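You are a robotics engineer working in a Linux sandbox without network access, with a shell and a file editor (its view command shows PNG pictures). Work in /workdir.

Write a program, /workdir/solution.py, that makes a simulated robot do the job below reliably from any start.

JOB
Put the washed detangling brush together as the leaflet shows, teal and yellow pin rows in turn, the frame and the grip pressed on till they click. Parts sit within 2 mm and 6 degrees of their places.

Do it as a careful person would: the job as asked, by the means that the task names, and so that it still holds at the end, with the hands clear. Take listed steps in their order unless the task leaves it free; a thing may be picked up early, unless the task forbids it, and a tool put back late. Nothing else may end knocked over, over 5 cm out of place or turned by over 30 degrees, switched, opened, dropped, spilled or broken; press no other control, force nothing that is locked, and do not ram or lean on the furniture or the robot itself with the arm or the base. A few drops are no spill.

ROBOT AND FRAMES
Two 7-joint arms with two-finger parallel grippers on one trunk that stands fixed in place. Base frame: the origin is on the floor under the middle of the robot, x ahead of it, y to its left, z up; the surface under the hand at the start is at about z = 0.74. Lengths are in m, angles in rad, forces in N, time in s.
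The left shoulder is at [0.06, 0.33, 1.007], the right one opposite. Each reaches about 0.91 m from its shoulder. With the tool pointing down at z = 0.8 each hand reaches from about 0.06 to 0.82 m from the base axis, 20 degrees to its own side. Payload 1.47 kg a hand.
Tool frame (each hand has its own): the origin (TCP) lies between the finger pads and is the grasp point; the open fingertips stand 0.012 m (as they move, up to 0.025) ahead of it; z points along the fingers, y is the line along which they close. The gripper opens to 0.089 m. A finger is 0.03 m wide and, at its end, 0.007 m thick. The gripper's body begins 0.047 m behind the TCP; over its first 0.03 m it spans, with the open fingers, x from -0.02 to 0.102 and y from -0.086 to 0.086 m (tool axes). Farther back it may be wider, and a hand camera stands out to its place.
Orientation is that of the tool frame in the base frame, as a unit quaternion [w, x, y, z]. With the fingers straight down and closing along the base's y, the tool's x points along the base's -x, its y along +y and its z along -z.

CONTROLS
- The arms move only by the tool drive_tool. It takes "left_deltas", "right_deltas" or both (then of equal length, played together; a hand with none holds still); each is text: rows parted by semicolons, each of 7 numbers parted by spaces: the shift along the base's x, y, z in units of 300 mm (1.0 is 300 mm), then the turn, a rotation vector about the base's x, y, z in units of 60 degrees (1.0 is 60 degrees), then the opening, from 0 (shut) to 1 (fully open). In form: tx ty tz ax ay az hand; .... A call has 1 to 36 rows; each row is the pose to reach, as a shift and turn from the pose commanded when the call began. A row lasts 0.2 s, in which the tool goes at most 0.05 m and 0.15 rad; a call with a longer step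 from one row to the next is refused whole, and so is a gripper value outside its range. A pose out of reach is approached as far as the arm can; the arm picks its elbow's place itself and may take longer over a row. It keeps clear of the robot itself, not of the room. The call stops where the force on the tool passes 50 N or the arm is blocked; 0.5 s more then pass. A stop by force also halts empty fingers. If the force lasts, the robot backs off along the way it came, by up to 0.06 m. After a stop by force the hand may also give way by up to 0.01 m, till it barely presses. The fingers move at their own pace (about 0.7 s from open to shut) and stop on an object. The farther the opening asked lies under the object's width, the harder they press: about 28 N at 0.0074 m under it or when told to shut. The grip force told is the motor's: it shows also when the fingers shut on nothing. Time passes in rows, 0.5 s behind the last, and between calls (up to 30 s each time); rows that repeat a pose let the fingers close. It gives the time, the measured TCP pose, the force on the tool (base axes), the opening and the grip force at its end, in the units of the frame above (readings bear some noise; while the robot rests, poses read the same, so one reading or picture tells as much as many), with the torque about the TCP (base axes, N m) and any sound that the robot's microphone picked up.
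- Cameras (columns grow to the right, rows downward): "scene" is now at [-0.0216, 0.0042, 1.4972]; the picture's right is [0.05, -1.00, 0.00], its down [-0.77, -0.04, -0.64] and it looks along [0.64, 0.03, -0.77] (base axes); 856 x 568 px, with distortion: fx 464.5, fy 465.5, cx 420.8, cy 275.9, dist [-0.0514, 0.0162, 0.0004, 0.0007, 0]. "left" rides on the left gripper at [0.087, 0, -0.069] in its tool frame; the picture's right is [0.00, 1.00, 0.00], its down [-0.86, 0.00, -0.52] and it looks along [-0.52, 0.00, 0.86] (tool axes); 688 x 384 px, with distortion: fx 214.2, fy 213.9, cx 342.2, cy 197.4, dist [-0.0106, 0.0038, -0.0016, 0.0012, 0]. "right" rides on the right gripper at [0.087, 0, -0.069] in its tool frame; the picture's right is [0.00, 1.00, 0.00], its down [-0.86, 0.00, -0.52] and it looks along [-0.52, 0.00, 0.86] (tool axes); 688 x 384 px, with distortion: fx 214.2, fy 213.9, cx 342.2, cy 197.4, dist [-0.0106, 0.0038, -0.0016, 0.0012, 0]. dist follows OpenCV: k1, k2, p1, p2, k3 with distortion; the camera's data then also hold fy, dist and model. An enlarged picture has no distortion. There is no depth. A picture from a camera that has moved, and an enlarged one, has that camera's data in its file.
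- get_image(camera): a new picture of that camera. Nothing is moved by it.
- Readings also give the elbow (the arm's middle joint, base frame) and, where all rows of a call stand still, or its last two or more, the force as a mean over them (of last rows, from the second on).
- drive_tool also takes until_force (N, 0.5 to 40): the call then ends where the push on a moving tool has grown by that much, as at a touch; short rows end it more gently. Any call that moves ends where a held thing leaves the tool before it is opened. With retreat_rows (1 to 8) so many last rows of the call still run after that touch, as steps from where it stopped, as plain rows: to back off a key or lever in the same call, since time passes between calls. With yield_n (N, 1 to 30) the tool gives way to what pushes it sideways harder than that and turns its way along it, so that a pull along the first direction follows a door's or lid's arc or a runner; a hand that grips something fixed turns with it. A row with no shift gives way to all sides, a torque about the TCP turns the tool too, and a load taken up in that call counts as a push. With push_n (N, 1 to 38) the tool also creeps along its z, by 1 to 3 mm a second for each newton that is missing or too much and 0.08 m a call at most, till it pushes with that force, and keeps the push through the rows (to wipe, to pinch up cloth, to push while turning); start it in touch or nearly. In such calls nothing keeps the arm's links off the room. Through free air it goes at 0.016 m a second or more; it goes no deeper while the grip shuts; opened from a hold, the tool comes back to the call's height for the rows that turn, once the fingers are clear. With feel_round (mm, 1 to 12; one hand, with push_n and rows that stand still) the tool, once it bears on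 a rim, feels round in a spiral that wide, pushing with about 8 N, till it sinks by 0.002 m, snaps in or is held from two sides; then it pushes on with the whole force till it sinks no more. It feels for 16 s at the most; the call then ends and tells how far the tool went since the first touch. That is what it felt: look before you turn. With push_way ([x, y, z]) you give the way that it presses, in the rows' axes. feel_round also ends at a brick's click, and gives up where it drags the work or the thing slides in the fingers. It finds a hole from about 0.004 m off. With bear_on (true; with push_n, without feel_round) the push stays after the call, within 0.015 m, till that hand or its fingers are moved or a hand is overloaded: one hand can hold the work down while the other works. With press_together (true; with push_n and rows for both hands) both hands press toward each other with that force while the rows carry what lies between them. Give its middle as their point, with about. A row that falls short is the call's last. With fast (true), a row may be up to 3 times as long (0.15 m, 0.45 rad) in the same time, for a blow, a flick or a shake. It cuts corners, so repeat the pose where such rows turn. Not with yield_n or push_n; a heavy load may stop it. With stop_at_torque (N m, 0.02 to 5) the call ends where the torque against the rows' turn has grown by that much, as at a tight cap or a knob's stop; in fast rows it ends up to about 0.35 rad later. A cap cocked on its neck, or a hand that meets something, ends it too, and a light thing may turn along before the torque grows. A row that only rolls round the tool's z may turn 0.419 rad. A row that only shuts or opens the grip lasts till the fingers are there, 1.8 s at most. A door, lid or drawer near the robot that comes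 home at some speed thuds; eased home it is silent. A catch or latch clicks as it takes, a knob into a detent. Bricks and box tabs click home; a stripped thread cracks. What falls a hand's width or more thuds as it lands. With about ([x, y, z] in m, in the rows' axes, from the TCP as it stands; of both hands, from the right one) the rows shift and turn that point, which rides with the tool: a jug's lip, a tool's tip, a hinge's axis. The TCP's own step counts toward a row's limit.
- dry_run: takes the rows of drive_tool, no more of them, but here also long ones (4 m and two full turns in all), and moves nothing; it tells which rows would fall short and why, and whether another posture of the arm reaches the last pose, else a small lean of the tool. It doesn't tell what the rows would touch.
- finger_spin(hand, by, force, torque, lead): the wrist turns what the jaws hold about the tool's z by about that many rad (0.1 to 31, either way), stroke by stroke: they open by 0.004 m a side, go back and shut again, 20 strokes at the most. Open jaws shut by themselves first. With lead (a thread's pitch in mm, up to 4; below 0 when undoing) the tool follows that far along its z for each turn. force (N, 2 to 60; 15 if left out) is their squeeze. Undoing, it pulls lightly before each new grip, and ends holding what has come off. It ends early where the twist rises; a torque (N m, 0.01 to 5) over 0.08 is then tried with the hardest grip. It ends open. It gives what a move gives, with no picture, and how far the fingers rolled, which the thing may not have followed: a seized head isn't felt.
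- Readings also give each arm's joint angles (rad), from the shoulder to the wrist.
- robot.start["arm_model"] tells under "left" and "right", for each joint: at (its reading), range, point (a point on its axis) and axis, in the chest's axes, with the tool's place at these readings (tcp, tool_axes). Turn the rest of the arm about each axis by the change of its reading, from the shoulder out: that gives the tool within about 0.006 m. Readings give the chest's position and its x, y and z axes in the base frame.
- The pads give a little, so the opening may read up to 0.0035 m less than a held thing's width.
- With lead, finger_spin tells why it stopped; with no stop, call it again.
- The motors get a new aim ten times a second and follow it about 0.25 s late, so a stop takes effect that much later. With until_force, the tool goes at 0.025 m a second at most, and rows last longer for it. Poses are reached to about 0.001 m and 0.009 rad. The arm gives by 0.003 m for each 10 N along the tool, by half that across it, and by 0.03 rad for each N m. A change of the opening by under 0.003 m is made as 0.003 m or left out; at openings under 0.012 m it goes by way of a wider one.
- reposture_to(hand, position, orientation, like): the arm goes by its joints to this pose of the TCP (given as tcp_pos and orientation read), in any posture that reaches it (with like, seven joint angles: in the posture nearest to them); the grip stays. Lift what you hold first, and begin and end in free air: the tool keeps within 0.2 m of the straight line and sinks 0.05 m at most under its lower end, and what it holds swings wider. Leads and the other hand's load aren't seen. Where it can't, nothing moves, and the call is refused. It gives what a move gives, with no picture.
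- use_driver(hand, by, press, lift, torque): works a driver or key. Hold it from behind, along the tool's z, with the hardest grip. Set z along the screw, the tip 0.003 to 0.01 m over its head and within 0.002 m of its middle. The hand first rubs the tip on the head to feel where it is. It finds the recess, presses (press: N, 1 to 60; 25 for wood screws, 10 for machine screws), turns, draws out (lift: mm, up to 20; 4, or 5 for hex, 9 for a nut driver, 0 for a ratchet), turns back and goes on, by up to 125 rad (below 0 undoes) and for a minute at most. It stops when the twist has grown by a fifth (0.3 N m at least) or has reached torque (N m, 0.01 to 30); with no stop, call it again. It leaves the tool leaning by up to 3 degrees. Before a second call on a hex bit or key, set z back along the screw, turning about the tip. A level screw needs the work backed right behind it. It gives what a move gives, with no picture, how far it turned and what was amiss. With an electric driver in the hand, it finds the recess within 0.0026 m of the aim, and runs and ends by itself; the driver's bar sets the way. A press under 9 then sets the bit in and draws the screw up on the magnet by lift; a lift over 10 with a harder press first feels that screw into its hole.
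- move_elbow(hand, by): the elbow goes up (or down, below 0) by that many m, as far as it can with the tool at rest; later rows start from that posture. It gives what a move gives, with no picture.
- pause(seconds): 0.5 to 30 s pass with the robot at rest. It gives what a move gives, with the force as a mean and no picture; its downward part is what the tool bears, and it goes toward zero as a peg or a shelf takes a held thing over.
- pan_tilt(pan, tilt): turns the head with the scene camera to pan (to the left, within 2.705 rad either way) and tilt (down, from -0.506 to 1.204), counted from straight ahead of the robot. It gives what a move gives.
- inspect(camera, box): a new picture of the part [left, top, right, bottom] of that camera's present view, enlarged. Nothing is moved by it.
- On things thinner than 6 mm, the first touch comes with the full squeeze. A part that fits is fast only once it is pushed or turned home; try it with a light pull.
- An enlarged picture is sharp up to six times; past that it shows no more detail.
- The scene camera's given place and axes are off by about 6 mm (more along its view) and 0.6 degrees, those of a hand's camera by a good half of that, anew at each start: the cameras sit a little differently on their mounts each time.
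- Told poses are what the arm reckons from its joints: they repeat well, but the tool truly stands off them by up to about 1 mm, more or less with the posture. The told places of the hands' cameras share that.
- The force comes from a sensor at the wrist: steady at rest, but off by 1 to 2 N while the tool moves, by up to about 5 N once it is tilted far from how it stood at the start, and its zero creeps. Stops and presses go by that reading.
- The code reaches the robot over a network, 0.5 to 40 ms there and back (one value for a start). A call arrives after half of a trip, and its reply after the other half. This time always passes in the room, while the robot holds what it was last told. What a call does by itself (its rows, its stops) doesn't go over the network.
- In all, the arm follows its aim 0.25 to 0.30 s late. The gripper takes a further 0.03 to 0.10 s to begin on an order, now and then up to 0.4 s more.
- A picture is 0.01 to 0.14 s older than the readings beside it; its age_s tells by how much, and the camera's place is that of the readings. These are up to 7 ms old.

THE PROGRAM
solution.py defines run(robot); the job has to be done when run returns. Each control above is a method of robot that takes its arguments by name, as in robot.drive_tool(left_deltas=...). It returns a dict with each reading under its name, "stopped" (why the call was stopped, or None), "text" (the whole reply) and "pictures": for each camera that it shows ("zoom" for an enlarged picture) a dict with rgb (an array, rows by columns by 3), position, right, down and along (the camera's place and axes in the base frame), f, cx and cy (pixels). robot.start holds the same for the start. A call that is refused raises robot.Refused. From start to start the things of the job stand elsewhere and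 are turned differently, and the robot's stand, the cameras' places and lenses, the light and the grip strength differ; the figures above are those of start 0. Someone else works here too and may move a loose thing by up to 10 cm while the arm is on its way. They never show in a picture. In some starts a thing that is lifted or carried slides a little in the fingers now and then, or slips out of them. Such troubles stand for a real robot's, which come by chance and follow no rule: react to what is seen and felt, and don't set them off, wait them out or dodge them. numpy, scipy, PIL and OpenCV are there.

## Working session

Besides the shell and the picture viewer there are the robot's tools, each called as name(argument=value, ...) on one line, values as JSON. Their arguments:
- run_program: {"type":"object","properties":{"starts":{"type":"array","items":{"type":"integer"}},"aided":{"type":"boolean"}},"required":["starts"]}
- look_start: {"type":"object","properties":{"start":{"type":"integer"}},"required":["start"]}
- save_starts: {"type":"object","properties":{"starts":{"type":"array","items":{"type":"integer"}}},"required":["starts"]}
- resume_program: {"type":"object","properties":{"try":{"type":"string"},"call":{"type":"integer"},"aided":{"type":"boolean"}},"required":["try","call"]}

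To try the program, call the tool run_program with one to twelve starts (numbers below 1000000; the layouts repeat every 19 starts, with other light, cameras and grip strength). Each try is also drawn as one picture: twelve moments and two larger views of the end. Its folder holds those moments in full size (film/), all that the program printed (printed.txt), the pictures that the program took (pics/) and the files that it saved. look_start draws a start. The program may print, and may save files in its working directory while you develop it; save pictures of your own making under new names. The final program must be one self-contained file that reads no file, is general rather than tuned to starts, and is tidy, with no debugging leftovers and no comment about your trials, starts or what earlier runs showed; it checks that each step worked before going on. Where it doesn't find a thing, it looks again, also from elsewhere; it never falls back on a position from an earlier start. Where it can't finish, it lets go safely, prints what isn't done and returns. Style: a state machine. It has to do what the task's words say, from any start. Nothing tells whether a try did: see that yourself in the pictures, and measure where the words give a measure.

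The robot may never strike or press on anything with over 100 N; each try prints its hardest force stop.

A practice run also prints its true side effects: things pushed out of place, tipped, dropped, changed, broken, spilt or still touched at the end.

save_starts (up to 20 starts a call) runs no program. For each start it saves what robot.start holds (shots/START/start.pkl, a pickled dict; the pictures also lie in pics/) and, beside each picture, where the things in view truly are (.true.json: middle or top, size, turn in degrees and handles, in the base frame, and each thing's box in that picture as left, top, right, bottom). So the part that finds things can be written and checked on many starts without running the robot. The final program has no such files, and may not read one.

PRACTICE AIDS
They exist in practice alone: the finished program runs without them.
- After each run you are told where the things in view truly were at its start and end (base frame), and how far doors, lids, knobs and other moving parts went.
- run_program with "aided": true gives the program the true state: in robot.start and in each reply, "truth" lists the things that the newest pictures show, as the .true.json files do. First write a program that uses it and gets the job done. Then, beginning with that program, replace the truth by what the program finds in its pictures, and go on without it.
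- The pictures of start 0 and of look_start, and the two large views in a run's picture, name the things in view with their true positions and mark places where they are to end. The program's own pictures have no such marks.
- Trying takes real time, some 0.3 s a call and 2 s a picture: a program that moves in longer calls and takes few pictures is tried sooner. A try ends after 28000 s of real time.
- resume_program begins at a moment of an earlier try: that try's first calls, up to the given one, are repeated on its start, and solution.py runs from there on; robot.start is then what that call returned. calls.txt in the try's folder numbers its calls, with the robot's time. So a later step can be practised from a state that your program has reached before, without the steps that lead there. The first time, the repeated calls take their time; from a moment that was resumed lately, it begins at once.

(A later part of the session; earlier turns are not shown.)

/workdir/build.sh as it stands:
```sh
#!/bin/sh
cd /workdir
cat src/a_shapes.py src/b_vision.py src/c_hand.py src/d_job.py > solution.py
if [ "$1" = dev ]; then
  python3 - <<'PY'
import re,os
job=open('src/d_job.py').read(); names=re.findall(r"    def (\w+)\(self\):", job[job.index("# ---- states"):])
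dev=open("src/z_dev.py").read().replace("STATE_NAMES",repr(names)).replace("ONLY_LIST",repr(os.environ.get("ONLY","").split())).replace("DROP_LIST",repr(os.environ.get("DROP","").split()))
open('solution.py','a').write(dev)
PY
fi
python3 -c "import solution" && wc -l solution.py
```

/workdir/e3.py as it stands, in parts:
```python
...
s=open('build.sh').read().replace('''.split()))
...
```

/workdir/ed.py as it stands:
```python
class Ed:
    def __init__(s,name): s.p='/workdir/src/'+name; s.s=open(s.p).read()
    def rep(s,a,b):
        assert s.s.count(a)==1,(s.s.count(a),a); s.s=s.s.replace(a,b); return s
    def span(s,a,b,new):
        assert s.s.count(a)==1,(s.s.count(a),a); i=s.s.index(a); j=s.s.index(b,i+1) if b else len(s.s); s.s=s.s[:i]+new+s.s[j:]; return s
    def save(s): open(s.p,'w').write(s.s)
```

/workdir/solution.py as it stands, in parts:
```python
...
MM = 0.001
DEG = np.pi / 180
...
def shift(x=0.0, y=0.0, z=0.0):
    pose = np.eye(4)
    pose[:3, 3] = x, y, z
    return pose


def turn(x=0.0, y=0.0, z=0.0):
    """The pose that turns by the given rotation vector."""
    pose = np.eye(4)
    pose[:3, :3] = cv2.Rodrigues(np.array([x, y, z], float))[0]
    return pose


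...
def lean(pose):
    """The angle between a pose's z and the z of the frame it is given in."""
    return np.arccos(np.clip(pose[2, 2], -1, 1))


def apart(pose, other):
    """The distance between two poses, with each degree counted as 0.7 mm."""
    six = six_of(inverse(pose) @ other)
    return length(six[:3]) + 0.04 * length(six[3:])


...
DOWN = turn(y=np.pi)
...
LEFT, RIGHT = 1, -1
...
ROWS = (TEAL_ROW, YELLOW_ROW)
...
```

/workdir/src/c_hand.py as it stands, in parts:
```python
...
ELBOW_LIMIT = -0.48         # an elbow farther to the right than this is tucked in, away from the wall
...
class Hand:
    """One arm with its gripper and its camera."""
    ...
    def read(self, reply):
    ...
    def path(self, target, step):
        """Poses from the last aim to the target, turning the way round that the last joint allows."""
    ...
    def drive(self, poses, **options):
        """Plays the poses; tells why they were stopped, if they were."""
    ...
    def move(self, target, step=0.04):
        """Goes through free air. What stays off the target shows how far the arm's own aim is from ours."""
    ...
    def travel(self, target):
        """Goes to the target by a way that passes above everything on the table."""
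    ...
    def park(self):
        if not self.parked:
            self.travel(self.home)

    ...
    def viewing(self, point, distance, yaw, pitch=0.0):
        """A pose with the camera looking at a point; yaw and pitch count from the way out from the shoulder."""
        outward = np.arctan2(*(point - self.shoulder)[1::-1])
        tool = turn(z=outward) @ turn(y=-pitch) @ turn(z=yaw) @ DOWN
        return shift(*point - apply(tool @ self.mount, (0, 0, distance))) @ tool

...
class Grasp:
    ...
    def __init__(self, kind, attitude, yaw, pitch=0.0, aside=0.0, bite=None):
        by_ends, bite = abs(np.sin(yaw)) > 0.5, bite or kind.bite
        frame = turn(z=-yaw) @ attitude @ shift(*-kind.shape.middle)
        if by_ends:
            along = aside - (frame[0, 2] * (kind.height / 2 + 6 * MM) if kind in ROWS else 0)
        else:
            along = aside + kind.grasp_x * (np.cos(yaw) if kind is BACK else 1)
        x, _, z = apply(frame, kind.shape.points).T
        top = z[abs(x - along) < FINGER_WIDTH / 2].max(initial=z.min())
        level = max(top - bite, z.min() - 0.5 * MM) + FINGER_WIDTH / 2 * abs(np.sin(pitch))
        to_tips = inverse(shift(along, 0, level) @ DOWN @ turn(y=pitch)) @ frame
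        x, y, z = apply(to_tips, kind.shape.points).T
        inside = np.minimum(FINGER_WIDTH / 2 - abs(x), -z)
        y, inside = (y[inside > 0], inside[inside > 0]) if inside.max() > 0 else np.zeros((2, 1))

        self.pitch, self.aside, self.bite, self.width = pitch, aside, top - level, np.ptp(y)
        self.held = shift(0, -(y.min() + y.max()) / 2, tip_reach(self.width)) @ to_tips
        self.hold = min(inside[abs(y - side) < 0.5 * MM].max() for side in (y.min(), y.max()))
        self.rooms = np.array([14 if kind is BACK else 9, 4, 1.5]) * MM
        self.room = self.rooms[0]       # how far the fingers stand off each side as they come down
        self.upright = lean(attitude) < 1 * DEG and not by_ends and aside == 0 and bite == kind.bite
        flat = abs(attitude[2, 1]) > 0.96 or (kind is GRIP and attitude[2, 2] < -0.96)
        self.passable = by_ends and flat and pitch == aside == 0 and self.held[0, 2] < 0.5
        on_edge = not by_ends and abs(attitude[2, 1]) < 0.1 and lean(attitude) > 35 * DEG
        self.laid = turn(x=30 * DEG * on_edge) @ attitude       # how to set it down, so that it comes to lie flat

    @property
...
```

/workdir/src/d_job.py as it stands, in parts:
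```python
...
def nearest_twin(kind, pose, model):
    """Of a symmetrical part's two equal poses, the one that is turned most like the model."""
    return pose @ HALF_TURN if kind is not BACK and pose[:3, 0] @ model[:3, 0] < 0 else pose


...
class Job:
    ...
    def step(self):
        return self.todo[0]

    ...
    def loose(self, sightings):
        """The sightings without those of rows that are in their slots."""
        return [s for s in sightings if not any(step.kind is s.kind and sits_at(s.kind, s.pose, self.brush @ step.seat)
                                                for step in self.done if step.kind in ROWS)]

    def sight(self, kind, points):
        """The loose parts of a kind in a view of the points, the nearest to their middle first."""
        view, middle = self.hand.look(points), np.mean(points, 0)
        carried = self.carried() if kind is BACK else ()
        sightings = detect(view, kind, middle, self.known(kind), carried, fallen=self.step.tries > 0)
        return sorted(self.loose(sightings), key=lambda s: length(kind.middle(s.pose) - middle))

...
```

```bash
cd /workdir && python3 - <<'E'
from ed import Ed
e=Ed('c_hand.py')
e.rep("""        self.laid = turn(x=30 * DEG * on_edge) @ attitude       # how to set it down, so that it comes to lie flat
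""","""        askew = by_ends and not flat and pitch == 0 and lean(attitude) > 20 * DEG
        self.laid = turn(x=30 * DEG * (on_edge - askew * np.sin(yaw))) @ attitude      # set down so, it tips over flat
""")
e.save()
e=Ed('d_job.py')
e.span('''        return [s for s in sightings if not any(step.kind is s.kind''','''    def sight(self''','''        seats = [(step.kind, self.brush @ step.seat) for step in self.done if step.kind in ROWS]
        return [s for s in sightings
                if not any(kind is s.kind and apart(nearest_twin(kind, s.pose, seat), seat) < 9 * MM for kind, seat in seats)]

''')
e.save()
E
./build.sh && cat >> solution.py <<'E'

def run(robot):
    h = Hand(robot, RIGHT); l = Hand(robot, LEFT); l.park(); h.park()
    def e(): return "%d/%d" % (h.elbow[1] * 1e3, h.elbow[2] * 1e3)
    def tuck():
        h.read(robot.move_elbow(hand="right", by=0.2)); h.aim = h.pose
    over = shift(0.40, 0.27, 0.84) @ turn(x=np.pi / 4) @ turn(z=np.pi / 2) @ DOWN
    for variant in ("plain", "before", "halves"):
        for yaw in (90, 270):
            tuck(); out = [variant, yaw]
            for y in (130, 230): h.travel(h.viewing(np.array([0.36, -0.17, 0.745]), 0.17, y * DEG)); out.append(e())
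            h.travel(shift(0.36, -0.17, 0.82) @ turn(z=yaw * DEG) @ DOWN); out += ["pick", e()]
            h.travel(over); out += ["over", e()]
            h.move(h.aim @ shift(z=-0.065), 0.012); out.append(e())
            if variant == "before": tuck(); out += ["tucked", e()]
            poses = h.path(h.home, 0.04); out.append("park")
            for i in range(0, len(poses), 5):
                h.drive(poses[i:i + 5]); out.append(e())
                if variant == "halves" and h.elbow[1] < ELBOW_LIMIT: tuck(); out += ["T", e()]
            print(*out)
E
```

```text
1735 solution.py
```

run_program(starts=[4], aided=true)

```text
start 4: the program ran to its end; ended at 188 s after 104 calls; force stops 0; side effects: none; picture: runs/032_start4/film.png
truly, at the start (base frame, m): brush back middle [0.539, 0.06, 0.748], turned -136.0 degrees; slotted pad middle [0.494, 0.428, 0.753], turned 124.0 degrees; long pin row middle [0.503, -0.123, 0.763], turned -89.0 degrees; short pin row middle [0.603, -0.122, 0.76], turned -89.0 degrees; long pin row middle [0.504, -0.178, 0.763], turned -89.0 degrees; short pin row middle [0.604, -0.177, 0.76], turned -89.0 degrees; long pin row middle [0.504, -0.233, 0.763], turned -89.0 degrees; short pin row middle [0.604, -0.232, 0.76], turned -89.0 degrees; long pin row middle [0.505, -0.288, 0.763], turned -89.0 degrees; grey frame middle [0.575, 0.315, 0.759], turned -106.0 degrees; handle grip middle [0.683, 0.379, 0.755], turned 138.0 degrees; parts board middle [0.594, -0.212, 0.747], turned -89.0 degrees; parts board middle [0.574, 0.347, 0.747], turned -106.0 degrees
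truly, at the end (base frame, m): brush back middle [0.539, 0.06, 0.748], turned -136.0 degrees; slotted pad middle [0.494, 0.428, 0.753], turned 124.0 degrees; long pin row middle [0.503, -0.123, 0.763], turned -89.0 degrees; short pin row middle [0.603, -0.122, 0.76], turned -89.0 degrees; long pin row middle [0.504, -0.178, 0.763], turned -89.0 degrees; short pin row middle [0.604, -0.177, 0.76], turned -89.0 degrees; long pin row middle [0.504, -0.233, 0.763], turned -89.0 degrees; short pin row middle [0.604, -0.232, 0.76], turned -89.0 degrees; long pin row middle [0.505, -0.288, 0.763], turned -89.0 degrees; grey frame middle [0.575, 0.315, 0.759], turned -106.0 degrees; handle grip middle [0.683, 0.379, 0.755], turned 138.0 degrees; parts board middle [0.574, 0.347, 0.747], turned -106.0 degrees; parts board middle [0.594, -0.212, 0.747], turned -89.0 degrees
plain 90 -362/1301 -390/1295 pick -353/1303 over -113/1202 -153/1242 park -236/1283 -289/1296 -345/1301 -362/1300
plain 270 -357/1303 -383/1297 pick -385/1297 over -109/1199 -151/1240 park -228/1281 -286/1295 -345/1301 -365/1300
before 90 -362/1301 -389/1296 pick -351/1303 over -113/1203 -156/1243 tucked -171/1249 park -245/1285 -294/1296 -338/1301 -354/1300
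before 270 -353/1303 -377/1299 pick -382/1298 over -112/1201 -154/1243 tucked -170/1248 park -244/1284 -294/1296 -343/1301 -355/1300
halves 90 -353/1303 -374/1300 pick -352/1303 over -113/1201 -152/1241 park -233/1281 -283/1294 -344/1301 -362/1300
halves 270 -359/1303 -382/1298 pick -389/1296 over -107/1199 -149/1240 park -231/1281 -283/1294 -348/1301 -368/1300
```

```bash
cd /workdir && cat build.sh && wc -l src/*.py && awk 'length>120 {print FILENAME": "FNR}' src/[a-d]*.py
```

```text
#!/bin/sh
cd /workdir
cat src/a_shapes.py src/b_vision.py src/c_hand.py src/d_job.py > solution.py
if [ "$1" = dev ]; then
  python3 - <<'PY'
import re,os
job=open('src/d_job.py').read(); names=re.findall(r"    def (\w+)\(self\):", job[job.index("# ---- states"):])
dev=open("src/z_dev.py").read().replace("STATE_NAMES",repr(names)).replace("ONLY_LIST",repr(os.environ.get("ONLY","").split())).replace("DROP_LIST",repr(os.environ.get("DROP","").split()))
open('solution.py','a').write(dev)
PY
fi
python3 -c "import solution" && wc -l solution.py
  278 src/a_shapes.py
  572 src/b_vision.py
  291 src/c_hand.py
  594 src/d_job.py
  164 src/z_dev.py
 1899 total
src/d_job.py: 209
```

```bash
cd /workdir && cat src/c_hand.py
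```

```text
# ---------------------------------------------------------------- hands

OPEN = 0.089
TRAVEL = TABLE + 0.11
REACH = 0.70
ELBOW_LIMIT = -0.48         # an elbow farther to the right than this is tucked in, away from the wall
FINGER_WIDTH = 0.03
FINGER_STEP = 8 * MM        # this far from its tip a finger gets too thick to go between two rows
BODY = np.array([(-0.02, 0.086, -0.047), (-0.02, -0.086, -0.047), (0.02, 0.086, -0.047), (0.02, -0.086, -0.047),
                 (0.105, 0.035, -0.047), (0.105, -0.035, -0.047), (0.11, 0.035, -0.09), (0.11, -0.035, -0.09),
                 (-0.045, 0.045, -0.15), (-0.045, -0.045, -0.15)])
HEAD = np.array(list(product((-0.07, 0.08), (-0.042, 0.042), (0, 0.03))))      # a box round the brush's head


class Trouble(Exception):
    """A move or a look did not go as it should."""


class OutOfReach(Trouble):
    """A move fell short."""


def tool_yaw(pose):
    """A tool's turn about the vertical; at 0 its camera is on the robot's side."""
    _, _, z, w = Rotation.from_matrix((pose @ DOWN)[:3, :3]).as_quat()
    return 2 * np.arctan2(z, w)


def raised(pose, by):
    return shift(z=by) @ pose


class Hand:
    """One arm with its gripper and its camera."""

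    def __init__(self, robot, sign):
        self.robot, self.sign = robot, sign
        self.side = "left" if sign == LEFT else "right"
        self.shoulder = np.array([0.06, 0.33 * self.sign, 1.007])
        self.home = shift(0.52, 0.43 * self.sign, 1.07) @ HALF_TURN @ DOWN
        self.clicked = False
        self.read(robot.start)
        self.aim, self.opening = self.pose, OPEN
        self.lens = robot.get_image(camera=self.side)["pictures"][self.side]
        self.mount = inverse(self.pose) @ camera_pose(self.lens)
        self.correction = np.eye(4)

    def read(self, reply):
        w, x, y, z = reply[self.side + "_orientation"]
        self.pose = shift(*reply[self.side + "_tcp_pos"])
        self.pose[:3, :3] = Rotation.from_quat([x, y, z, w]).as_matrix()
        self.elbow = reply[self.side + "_elbow"]
        self.gap = reply[self.side + "_finger_gap"]
        self.roll = reply[self.side + "_joint angles"][6]
        self.clicked |= any(word in str(reply.get("heard")) for word in ("snap", "click"))

    def wrist(self, pose):
        """Where the wrist is, seen from the shoulder."""
        return apply(pose, (0, 0, -0.247)) - self.shoulder

    def bearing(self, pose):
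        x, y, _ = self.wrist(pose)
        return np.arctan2(y, x)

    def twist(self, pose):
        """About how far a pose turns the last joint from the middle of its range."""
        return wrap(tool_yaw(pose) - self.bearing(pose) - np.pi)

    def strain(self, pose):
        """Grows from 0 as a pose nears the end of the arm's reach, the trunk, or the end of the last joint's range."""
        x, y, _ = wrist = self.wrist(pose)
        cramped = max(0.0, 0.24 - x) + max(0.0, -self.sign * y - 0.42)
        return (max(0.0, length(wrist) - REACH) / 0.005 + cramped / 0.02
                + max(0.0, abs(self.twist(pose)) - 2.3) ** 2 / 0.1)

    def path(self, target, step):
        """Poses from the last aim to the target, turning the way round that the last joint allows."""
        start = self.aim
        yaw = wrap(tool_yaw(target) - tool_yaw(start))
        if abs(yaw) > 0.5:
            now = self.sign * self.roll + wrap(self.twist(start) - self.sign * self.roll)
            wanted = self.twist(target) - now + self.bearing(target) - self.bearing(start)
            yaw = wanted + wrap(yaw - wanted)
        way, rest = (target - start)[:3, 3], six_of(inverse(turn(z=yaw) @ start) @ target)[3:]
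        count = int(max(length(way) / step, (abs(yaw) + length(rest)) / 0.14)) + 1
        return [shift(*start[:3, 3] + way * k) @ turn(z=yaw * k) @ shift(*-start[:3, 3]) @ start @ turn(*rest * k)
                for k in np.arange(1, count + 1) / count]

    def drive(self, poses, **options):
        """Plays the poses; tells why they were stopped, if they were."""
        while poses:
            rows = []
            for pose in poses[:36]:
                rotation = six_of(pose @ inverse(self.aim))[3:]
                if rows and length(rotation) > 2.9:
                    break
                rows.append([*(pose - self.aim)[:3, 3] / 0.3, *rotation / (60 * DEG), self.opening / OPEN])
            text = ";".join(" ".join("%.6f" % value for value in row) for row in rows)
            reply = self.robot.drive_tool(**{self.side + "_deltas": text}, **options)
            self.read(reply)
            self.aim, poses = poses[len(rows) - 1], poses[len(rows):]
            if reply["stopped"]:
                self.aim = self.pose
                return reply["stopped"]
        return None

    def error(self, target):
        return apart(self.pose, target)

    def move(self, target, step=0.04):
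        """Goes through free air. What stays off the target shows how far the arm's own aim is from ours."""
        for _ in range(3):
            stop = self.drive(self.path(target, step))
            if stop and not (self.opening and "left the tool" in stop):
                raise Trouble(stop)
            if self.error(target) < 1.5 * MM:
                self.aim = target @ motion(0.25 * six_of(inverse(target) @ self.pose))
                return
            self.aim = self.pose
        if self.error(target) > 3 * MM:
            raise OutOfReach("the %s hand does not get there" % self.side)

    def travel(self, target):
        """Goes to the target by a way that passes above everything on the table."""
        if self.elbow[1] < ELBOW_LIMIT:
            self.read(self.robot.move_elbow(hand=self.side, by=0.2))
            self.aim = self.pose
        here, there = self.aim[2, 3], target[2, 3]
        if length((target - self.aim)[:2, 3]) > 0.025 or abs(wrap(tool_yaw(target) - tool_yaw(self.aim))) > 0.35:
            if here < TRAVEL - 0.01:
                self.move(raised(self.aim, TRAVEL - here), 0.02)
            if there < TRAVEL - 0.01:
                self.move(raised(target, TRAVEL - there))
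        self.move(target, 0.04 if there > TRAVEL - 0.01 else 0.02)

    @property
    def parked(self):
        return self.error(self.home) < 0.02

    def park(self):
        if not self.parked:
            self.travel(self.home)

    def feel(self, target, force, step=1.5 * MM):
        """Goes to the target until it meets something with that force; tells whether it did."""
        return bool(self.drive(self.path(target, step), until_force=force))

    def set_opening(self, opening):
        if opening != self.opening:
            self.opening = opening
            self.drive([self.aim])

    def viewing(self, point, distance, yaw, pitch=0.0):
        """A pose with the camera looking at a point; yaw and pitch count from the way out from the shoulder."""
        outward = np.arctan2(*(point - self.shoulder)[1::-1])
        tool = turn(z=outward) @ turn(y=-pitch) @ turn(z=yaw) @ DOWN
        return shift(*point - apply(tool @ self.mount, (0, 0, distance))) @ tool

    def fingers(self):
        return fingers_shape(self.gap), self.pose

    def fingertips(self):
        """Points all over the ends of both fingers."""
        return apply(self.pose, [(x, k * (self.gap / 2 + y), tip_reach(self.gap)) for k in (-1, 1)
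                                 for x in np.linspace(-0.014, 0.014, 10) for y in (1.5 * MM, 5.5 * MM)])

    def look(self, points):
        """An enlarged view of the points."""
        box = box_around(self.lens, self.pose @ self.mount @ self.correction, points)
        picture = self.robot.inspect(camera=self.side, box=box)["pictures"]["zoom"]
        return View(picture, self.correction, [self.fingers()])

    def calibrate(self, back):
        """Finds how the camera truly sits, from views of the brush back on the table; returns the back's pose."""
        views = []
        for yaw, distance in product((90, 180, 270), (0.21, 0.145)):
            self.travel(self.viewing(back[:3, 3], distance, yaw * DEG))
            whole = distance > 0.2
            view = self.look(BACK.corners(back, 0.02) if whole else apply(back, HEAD))
            found = detect(view, BACK, back[:3, 3]) if whole else []
            sighting = best_of(found + [measure(view, BACK, back, Slack(4, 6, 2, 1.5))])
            if sighting.good:
                back = sighting.pose
                views.append((view.told, view.to_camera @ back))

        def back_at(x):
            return shift(x[6], x[7], TABLE) @ turn(z=x[8])

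        def errors(x):
            return np.array([six_of(inverse(back_at(x)) @ told @ motion(x[:6]) @ seen) / MM
                             * (1, 1, 1 if seen[2, 3] < 0.17 else 0.2, 0.02, 0.02, 0.05) for told, seen in views])

        start = np.r_[six_of(self.correction), back[:2, 3], heading(back)]
        while len(views) >= 5:
            x = least_squares(lambda x: np.r_[errors(x).ravel(), x[:6] * 30], start,
                              loss="soft_l1", f_scale=0.5, x_scale=0.01).x
            misfits = np.abs(errors(x)).max(1)
            if misfits.max() < 1.3:
                self.correction = motion(x[:6])
                return back_at(x)
            views.pop(misfits.argmax())
        return None


class Grasp:
    """A way to take a part from above.

    attitude: how the part lies under the tool; yaw: the tool's, from the part's length; pitch: the tool's lean;
    aside: how far the fingers are off their usual place; bite: how far down from the part's top they reach.
    From these follow held, the part's pose as seen from the tool; hold, how far inside the pads' rims it is gripped;
    upright, whether it can go into its place like this; passable, whether the other hand can take it over.
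    """

    def __init__(self, kind, attitude, yaw, pitch=0.0, aside=0.0, bite=None):
        by_ends, bite = abs(np.sin(yaw)) > 0.5, bite or kind.bite
        frame = turn(z=-yaw) @ attitude @ shift(*-kind.shape.middle)
        if by_ends:
            along = aside - (frame[0, 2] * (kind.height / 2 + 6 * MM) if kind in ROWS else 0)
        else:
            along = aside + kind.grasp_x * (np.cos(yaw) if kind is BACK else 1)
        x, _, z = apply(frame, kind.shape.points).T
        top = z[abs(x - along) < FINGER_WIDTH / 2].max(initial=z.min())
        level = max(top - bite, z.min() - 0.5 * MM) + FINGER_WIDTH / 2 * abs(np.sin(pitch))
        to_tips = inverse(shift(along, 0, level) @ DOWN @ turn(y=pitch)) @ frame
        x, y, z = apply(to_tips, kind.shape.points).T
        inside = np.minimum(FINGER_WIDTH / 2 - abs(x), -z)
        y, inside = (y[inside > 0], inside[inside > 0]) if inside.max() > 0 else np.zeros((2, 1))

        self.pitch, self.aside, self.bite, self.width = pitch, aside, top - level, np.ptp(y)
        self.held = shift(0, -(y.min() + y.max()) / 2, tip_reach(self.width)) @ to_tips
        self.hold = min(inside[abs(y - side) < 0.5 * MM].max() for side in (y.min(), y.max()))
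        self.rooms = np.array([14 if kind is BACK else 9, 4, 1.5]) * MM
        self.room = self.rooms[0]       # how far the fingers stand off each side as they come down
        self.upright = lean(attitude) < 1 * DEG and not by_ends and aside == 0 and bite == kind.bite
        flat = abs(attitude[2, 1]) > 0.96 or (kind is GRIP and attitude[2, 2] < -0.96)
        self.passable = by_ends and flat and pitch == aside == 0 and self.held[0, 2] < 0.5
        on_edge = not by_ends and abs(attitude[2, 1]) < 0.1 and lean(attitude) > 35 * DEG
        askew = by_ends and not flat and pitch == 0 and lean(attitude) > 20 * DEG
        self.laid = turn(x=30 * DEG * (on_edge - askew * np.sin(yaw))) @ attitude      # set down so, it tips over flat

    @property
    def opening(self):
        return min(self.width + 2 * self.room, OPEN)

    def fills(self, gap):
        """Whether fingers that stop at this gap hold the part, and nothing else."""
        least = max(min(0.75 * self.width, self.width - 3.5 * MM), 1 * MM)
        return least < gap < max(1.08 * self.width, self.width + 1.3 * MM)

    def tool(self, part):
        return part @ inverse(self.held)

    def in_the_way(self, part, points, margin=0.0):
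        """The tool's y of those points that the fingers meet, higher than the margin, as they come down and shut."""
        x, y, z = apply(inverse(self.tool(part)), points).T
        height = tip_reach(self.width) - z
        outer = self.opening / 2 + np.where(height > FINGER_STEP, 16 * MM, 8 * MM)
        swept = (abs(x) < FINGER_WIDTH / 2 + 1 * MM) & (abs(y) > self.width / 2) & (abs(y) < outer)
        return y[swept & (height > margin)]

    def fit_in(self, part, points):
        """Chooses how wide to open the fingers among the points; tells how cramped that is."""
        costs = {}
        for self.room in self.rooms:
            costs[self.room] = 2 * MM / self.room + np.sqrt(len(self.in_the_way(part, points)))
        self.room = min(costs, key=costs.get)
        return costs[self.room]


def nearest_rest(pose, up=UP):
    """The attitude, rolled by whole quarter turns, that is nearest to a part's."""
    _, y, z = up @ pose[:3, :3]
    return turn(x=round(np.arctan2(y, z) / (np.pi / 2)) * np.pi / 2)


def grasps(kind, pose):
    """The ways to take a part that lies like this. A small one may be taken wherever it offers a hold."""
    rest, as_it_lies, (x, y, z) = nearest_rest(pose), inverse(levelled(pose)) @ pose, pose[2, :3]
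    ways, options = [], []
    if kind not in SMALL or lean(as_it_lies @ inverse(rest)) < (22 if kind in ROWS else 36) * DEG:
        ways += [(rest, 0)]
        options += [Grasp(kind, rest, yaw, pitch * DEG) for yaw in (0, np.pi) for pitch in range(-24, 25, 6)]
    if kind in SMALL:
        ways += [(as_it_lies, 90)] + [(turn(y=np.arctan2(-x, z)), 0)] * int(abs(y) < 0.65 and z < 0.98)
        options += [Grasp(kind, attitude, (yaw + flip) * DEG, pitch * DEG, aside * MM, bite * MM)
                    for attitude, yaw in ways for flip in (0, 180) for pitch in (0, -12, 12, -24, 24)
                    for aside in (sorted(range(-36, 45, 4), key=abs) if kind in ROWS else (0,))
                    for bite in ((10, 15, 30) if yaw else (10, 6))]
    return [grasp for grasp in options if grasp.hold > 3.5 * MM and grasp.width > 4 * MM]
```

```bash
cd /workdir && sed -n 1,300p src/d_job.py
```

```text
# ---------------------------------------------------------------- the job

SITE = (0.45, 0.0)
SPARE_PLACES = {LEFT: (0.43, 0.28), RIGHT: (0.43, -0.17)}
PAD_SEAT = shift(z=8 * MM)
HOVER = 0.045
NEAR = 0.03
TRIES = 20
PUSHES = (30, 40, 40, None)     # the forces to try for a click; the last is the arm's own limit


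class Step:
    """A part and its seat, given in the frame of the back."""

    def __init__(self, kind, seat, words):
        self.kind, self.seat, self.words = kind, seat, words
        self.base = PAD if kind in ROWS else BACK
        self.tries = self.pushes = 0
        self.misses = []                        # tool poses at which the fingers did not get the part
        self.placed = False                     # whether the seat may hold its part already
        self.loose = kind in (FRAME, GRIP)      # till it has clicked


def leaflet():
    def row(kind, slot):
        seat = shift((slot - 4) * SLOT_PITCH * MM, 0, 11 * MM) @ turn(z=np.pi / 2)
        return Step(kind, seat, "%s in slot %d" % (kind.name, slot))

    return [Step(BACK, np.eye(4), "brush back laid out"), Step(PAD, PAD_SEAT, "pad in the back"),
            *[row(TEAL_ROW, slot) for slot in (1, 3, 5, 7)], *[row(YELLOW_ROW, slot) for slot in (2, 4, 6)],
            Step(FRAME, shift(z=15 * MM), "frame pressed on"),
            Step(GRIP, shift(RECESS_X * MM, 0, 8 * MM), "grip pressed in")]


def square(middle, reach):
    return middle + [(x, y, 0) for x in (-reach, reach) for y in (-reach, reach)]


def nearest_twin(kind, pose, model):
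    """Of a symmetrical part's two equal poses, the one that is turned most like the model."""
    return pose @ HALF_TURN if kind is not BACK and pose[:3, 0] @ model[:3, 0] < 0 else pose


def offset_from(kind, pose, seat):
    """A part's shift and turn from its seat."""
    return six_of(inverse(seat) @ nearest_twin(kind, pose, seat))


def sits_at(kind, pose, seat):
    offset = offset_from(kind, pose, seat)
    play = 8 * DEG if kind in ROWS else 5 * DEG
    return length(offset[:2]) < 2 * MM and abs(offset[2]) < 3 * MM and length(offset[3:]) < play


class Job:
    """The state machine. Each state is a method that returns the next one."""

    def __init__(self, robot):
        self.robot = robot
        self.hands = {sign: Hand(robot, sign) for sign in (LEFT, RIGHT)}
        self.hand = self.hands[LEFT]
        self.todo, self.done = leaflet(), []
        self.survey = None
        self.site = None        # where the back is laid
        self.brush = None       # the back's pose
        self.part = None        # the pose of the part of this step, while it lies somewhere
        self.grasp = None       # how the working hand holds it, while it does
        self.exact = False      # whether it has been measured from two sides
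        self.obstacles = np.empty((0, 3))       # points near it that are in the fingers' way
        self.way = None                         # the shift that would get it clear of them
        self.leads = {step.kind: [] for step in self.todo}      # places to look for each kind
        self.spares = {step.kind: [] for step in self.todo}     # poses of further parts that were seen

    def run(self):
        state = self.find
        while state:
            try:
                state = state()
            except (Trouble, self.robot.Refused, ValueError, cv2.error):
                state = self.retry(self.recover)
        self.leave()

    def retry(self, state):
        """The state to go on with after a setback, as long as this step has tries left."""
        self.step.tries += 1
        return state if self.step.tries < TRIES else None

    def leave(self):
        """Lays down what is held, clears the hands away and tells what is left to do."""
        actions = [self.put_aside, self.release] if self.grasp else []
        for action in actions + [self.hand.park, self.other_hand.park]:
            with suppress(Trouble, self.robot.Refused):
                action()
        missing = [step.words + " (no click heard)" for step in self.done if step.loose]
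        missing += [step.words for step in self.todo]
        if missing:
            print("Not done: " + "; ".join(missing))

    # ---- what is known

    @property
    def step(self):
        return self.todo[0]

    @property
    def kind(self):
        return self.step.kind

    @property
    def other_hand(self):
        return self.hands[-self.hand.sign]

    def carried(self):
        """What is on the back so far, in its frame."""
        return [(step.kind.shape, step.seat) for step in self.done + self.todo if step.placed]

    def assembly(self, without=None):
        """The brush as far as it is built."""
        return [(step.kind.shape, self.brush @ step.seat) for step in self.done if step is not without]

    def in_hand(self):
        return [(self.kind.shape, self.hand.pose @ self.grasp.held)] if self.grasp else []

    def known(self, kind):
        """The things that are not to be taken for a loose part of this kind."""
        return self.in_hand() + ([] if kind is BACK else self.assembly())

    def use(self, hand):
        self.hand = hand
        self.other_hand.park()

    def awkwardness(self, hand, tool):
        body = apply(tool, BODY)
        return hand.strain(tool) + (self.survey.overreach(body) + max(0.0, TABLE + 0.045 - body[:, 2].min())) / 0.01

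    def spare_place(self, side, avoid=()):
        """Bare table on one side of the brush, for laying a part down or passing it on."""
        brush = [apply(self.brush, (x, 0, 0)) for x in np.arange(-0.05, 0.17, 0.03)]
        return self.survey.free_place(SPARE_PLACES[side], [(0, 0)], 0.07, [*brush, *avoid])

    # ---- looking

    def take_survey(self):
        for hand in self.hands.values():
            hand.park()
        self.robot.pan_tilt(pan=0.2, tilt=0.88)
        self.survey = Survey(View(self.robot.inspect(camera="scene", box=[80, 60, 776, 520])["pictures"]["zoom"]))
        if self.site is None:
            xy = self.survey.free_place(SITE, [(0, y) for y in (-0.04, 0.05, 0.15)], 0.06)
            self.site = shift(*xy, TABLE) @ turn(z=np.pi / 2)

    def places_to_search(self, kind):
        """Where the part was last seen, where the head camera sees its like, and then the whole table."""
        leads = self.leads[kind]
        last = leads[0] if leads else np.array([0.5, 0.2 * kind.side, BOARD])
        grid = [np.array([x, y, BOARD]) for x in (0.36, 0.54, 0.72) for y in np.arange(-0.4, 0.65, 0.2)]
        while leads:
            yield leads.pop(0)
        self.take_survey()
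        for place in self.survey.spots(kind, self.known(kind))[:5] + sorted(grid, key=lambda p: length(p - last)):
            leads.append(place)
            while leads:
                yield leads.pop(0)

    def go_to_see(self, kind, place, distance=0.22, yaws=(180, 135, 225, 90, 270, 50, 310)):
        """Brings a hand's camera over a place; tells whether that could be done."""
        hands = [self.hand] if self.grasp else [self.hands[kind.side], self.hands[-kind.side]]
        options = [(hand, hand.viewing(place, distance, yaw * DEG, pitch * DEG), order + pitch / 15)
                   for order, hand in zip((0, 4), hands) for pitch in (0, 12, 24, 36) for yaw in yaws]
        hand, tool, _ = min(options, key=lambda o: self.awkwardness(*o[:2]) + o[2])
        if self.awkwardness(hand, tool) > 6:
            return False
        self.use(hand)
        if not self.grasp:
            hand.opening = OPEN
        try:
            hand.travel(tool)
        except OutOfReach:
            pass
        return True

    def search(self, kind):
        """The sightings of a kind at the first place that has any."""
        visited = []
        for place in self.places_to_search(kind):
            if any(length((place - p)[:2]) < 0.04 for p in visited) or not self.go_to_see(kind, place):
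                continue
            visited.append(place)
            if self.done and kind is not BACK and length(place - BACK.middle(self.brush)) < 0.13:
                self.measure_brush(self.hand.look(BACK.corners(self.brush, 0.01)), BACK, [])
            view = self.hand.look(square(place, 0.15))
            found = spots(view, kind, self.known(kind), place[:2] - 0.2, place[:2] + 0.2, 1.5 * MM)
            for spot in sorted(found[:4 if kind.colour else 1], key=lambda p: length(p - place))[:2]:
                self.exact = kind in SMALL and (self.step.tries > 0 or len(visited) > 1)
                reach = 0.6 * length(kind.shape.size) + 0.015
                sightings = self.sight_twice(kind, spot) if self.exact else self.sight(kind, square(spot, reach))
                if sightings:
                    return sightings
                if kind.colour and len(visited) < 30:
                    self.leads[kind].append(spot)
        return []

    def loose(self, sightings):
        """The sightings without those of rows that are in their slots."""
        seats = [(step.kind, self.brush @ step.seat) for step in self.done if step.kind in ROWS]
        return [s for s in sightings
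                if not any(kind is s.kind and apart(nearest_twin(kind, s.pose, seat), seat) < 9 * MM for kind, seat in seats)]

    def sight(self, kind, points):
        """The loose parts of a kind in a view of the points, the nearest to their middle first."""
        view, middle = self.hand.look(points), np.mean(points, 0)
        carried = self.carried() if kind is BACK else ()
        sightings = detect(view, kind, middle, self.known(kind), carried, fallen=self.step.tries > 0)
        return sorted(self.loose(sightings), key=lambda s: length(kind.middle(s.pose) - middle))

    def sight_twice(self, kind, place):
        """The loose part at a place, however it lies, from two sides."""
        views = []
        for yaws in ((130, 105, 80, 150), (230, 255, 280, 210)):
            if not self.go_to_see(kind, place, 0.17, yaws):
                return []
            views.append(self.hand.look(square(place, 0.6 * length(kind.shape.size) + 0.025)))
        return self.loose(examine(views, kind, place, self.known(kind)))

    def measure_brush(self, view, base, others):
        """Brings the brush's pose up to date from its back or its pad; tells whether it is there."""
        step = next(step for step in self.done if step.kind is base)
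        guess = levelled(shift(z=TABLE - self.brush[2, 3]) @ self.brush) @ step.seat
        sighting = measure(view, base, guess, Slack(1, 2.5, 2, 0.4), self.assembly(without=step) + others)
        if sighting.good:
            self.brush = sighting.pose @ inverse(step.seat)
        return sighting.good

    def is_seated(self, view, step):
        """Whether a view shows a step's part in its seat. Rows stand too close for edges to tell, so colour counts."""
        seat = self.brush @ step.seat
        others = self.assembly(without=step)
        if step is not self.step:
            others.append((self.kind.shape, self.brush @ self.step.seat))
        if step.kind in ROWS:
            return fit(view, step.kind, seat, Slack(1, 0.6, 1, 1.5), others, 1.0).cover > 0.85
        sighting = measure(view, step.kind, seat, Slack(2, 1.6, 3, 3), others)
        return sighting.good and sits_at(step.kind, sighting.pose, seat)

    # ---- handling

    def holds(self):
        return self.grasp.fills(self.hand.gap)

    def surroundings(self):
        """Points on the things next to this step's part."""
        points = np.vstack([self.obstacles, *[apply(pose, shape.points) for shape, pose in self.assembly()]])
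        return points[length(points - self.kind.middle(self.part), axis=1) < 0.07]

    def choose_grasp(self):
        """The hand and the grasp that suit the part as it lies."""
        points = self.surroundings()

        def grasp_cost(grasp):
            missed = sum(apart(pose, grasp.tool(self.part)) < 6 * MM for pose in self.step.misses)
            return (grasp.fit_in(self.part, points) + abs(grasp.pitch) / (8 * DEG) + abs(grasp.aside) / (12 * MM)
                    + max(0, 4 - grasp.hold / (2 * MM)) + 3 * missed - 6 * grasp.upright - 2 * grasp.passable)

        def arm_cost(hand, grasp):
            tool = grasp.tool(self.part)
            hover = tool @ shift(z=-HOVER)
            return (max(self.awkwardness(hand, tool), self.awkwardness(hand, hover)) + 0.1 * abs(hand.twist(tool))
                    + (1.5 + 2.5 * grasp.upright) * (hand.sign != self.kind.side) + 0.7 * (hand.error(hover) > NEAR))

        least, best = np.inf, None
        for cost, grasp in sorted(((grasp_cost(g), g) for g in grasps(self.kind, self.part)), key=lambda o: o[0]):
            for hand in self.hands.values():
                total = cost + arm_cost(hand, grasp) if cost < least else np.inf
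                if total < least:
                    least, best = total, (hand, grasp)
        if best is None:
            raise Trouble("the part offers no hold")
        return best

    def clearing(self, grasp):
        """How far from a grasp the fingertips are still clear above the part and what is next to it."""
        tool = grasp.tool(self.part)
        tops = [self.kind.corners(self.part)] + [apply(pose, shape.vertices) for shape, pose in self.assembly()]
        x, y, z = apply(inverse(tool), np.vstack(tops)).T
        near = (abs(x) < 0.06) & (abs(y) < grasp.opening / 2 + 0.016)
        return max(grasp.bite, tip_reach(grasp.width) - z[near].min(initial=1)) + 6 * MM

    def descend(self, tool, step):
        """Brings the open fingers down. Where they meet something, it notes that and draws them back."""
        hand = self.hand
        if not hand.feel(tool, 6, step) or hand.error(tool) < 2.5 * MM:
            return True
        self.obstacles = np.vstack([self.obstacles, hand.fingertips()])
        hand.move(hand.aim @ shift(z=-0.035), 0.012)
        return False

    def seat(self):
        """Where the held part belongs, turned the way that suits the arm."""
```

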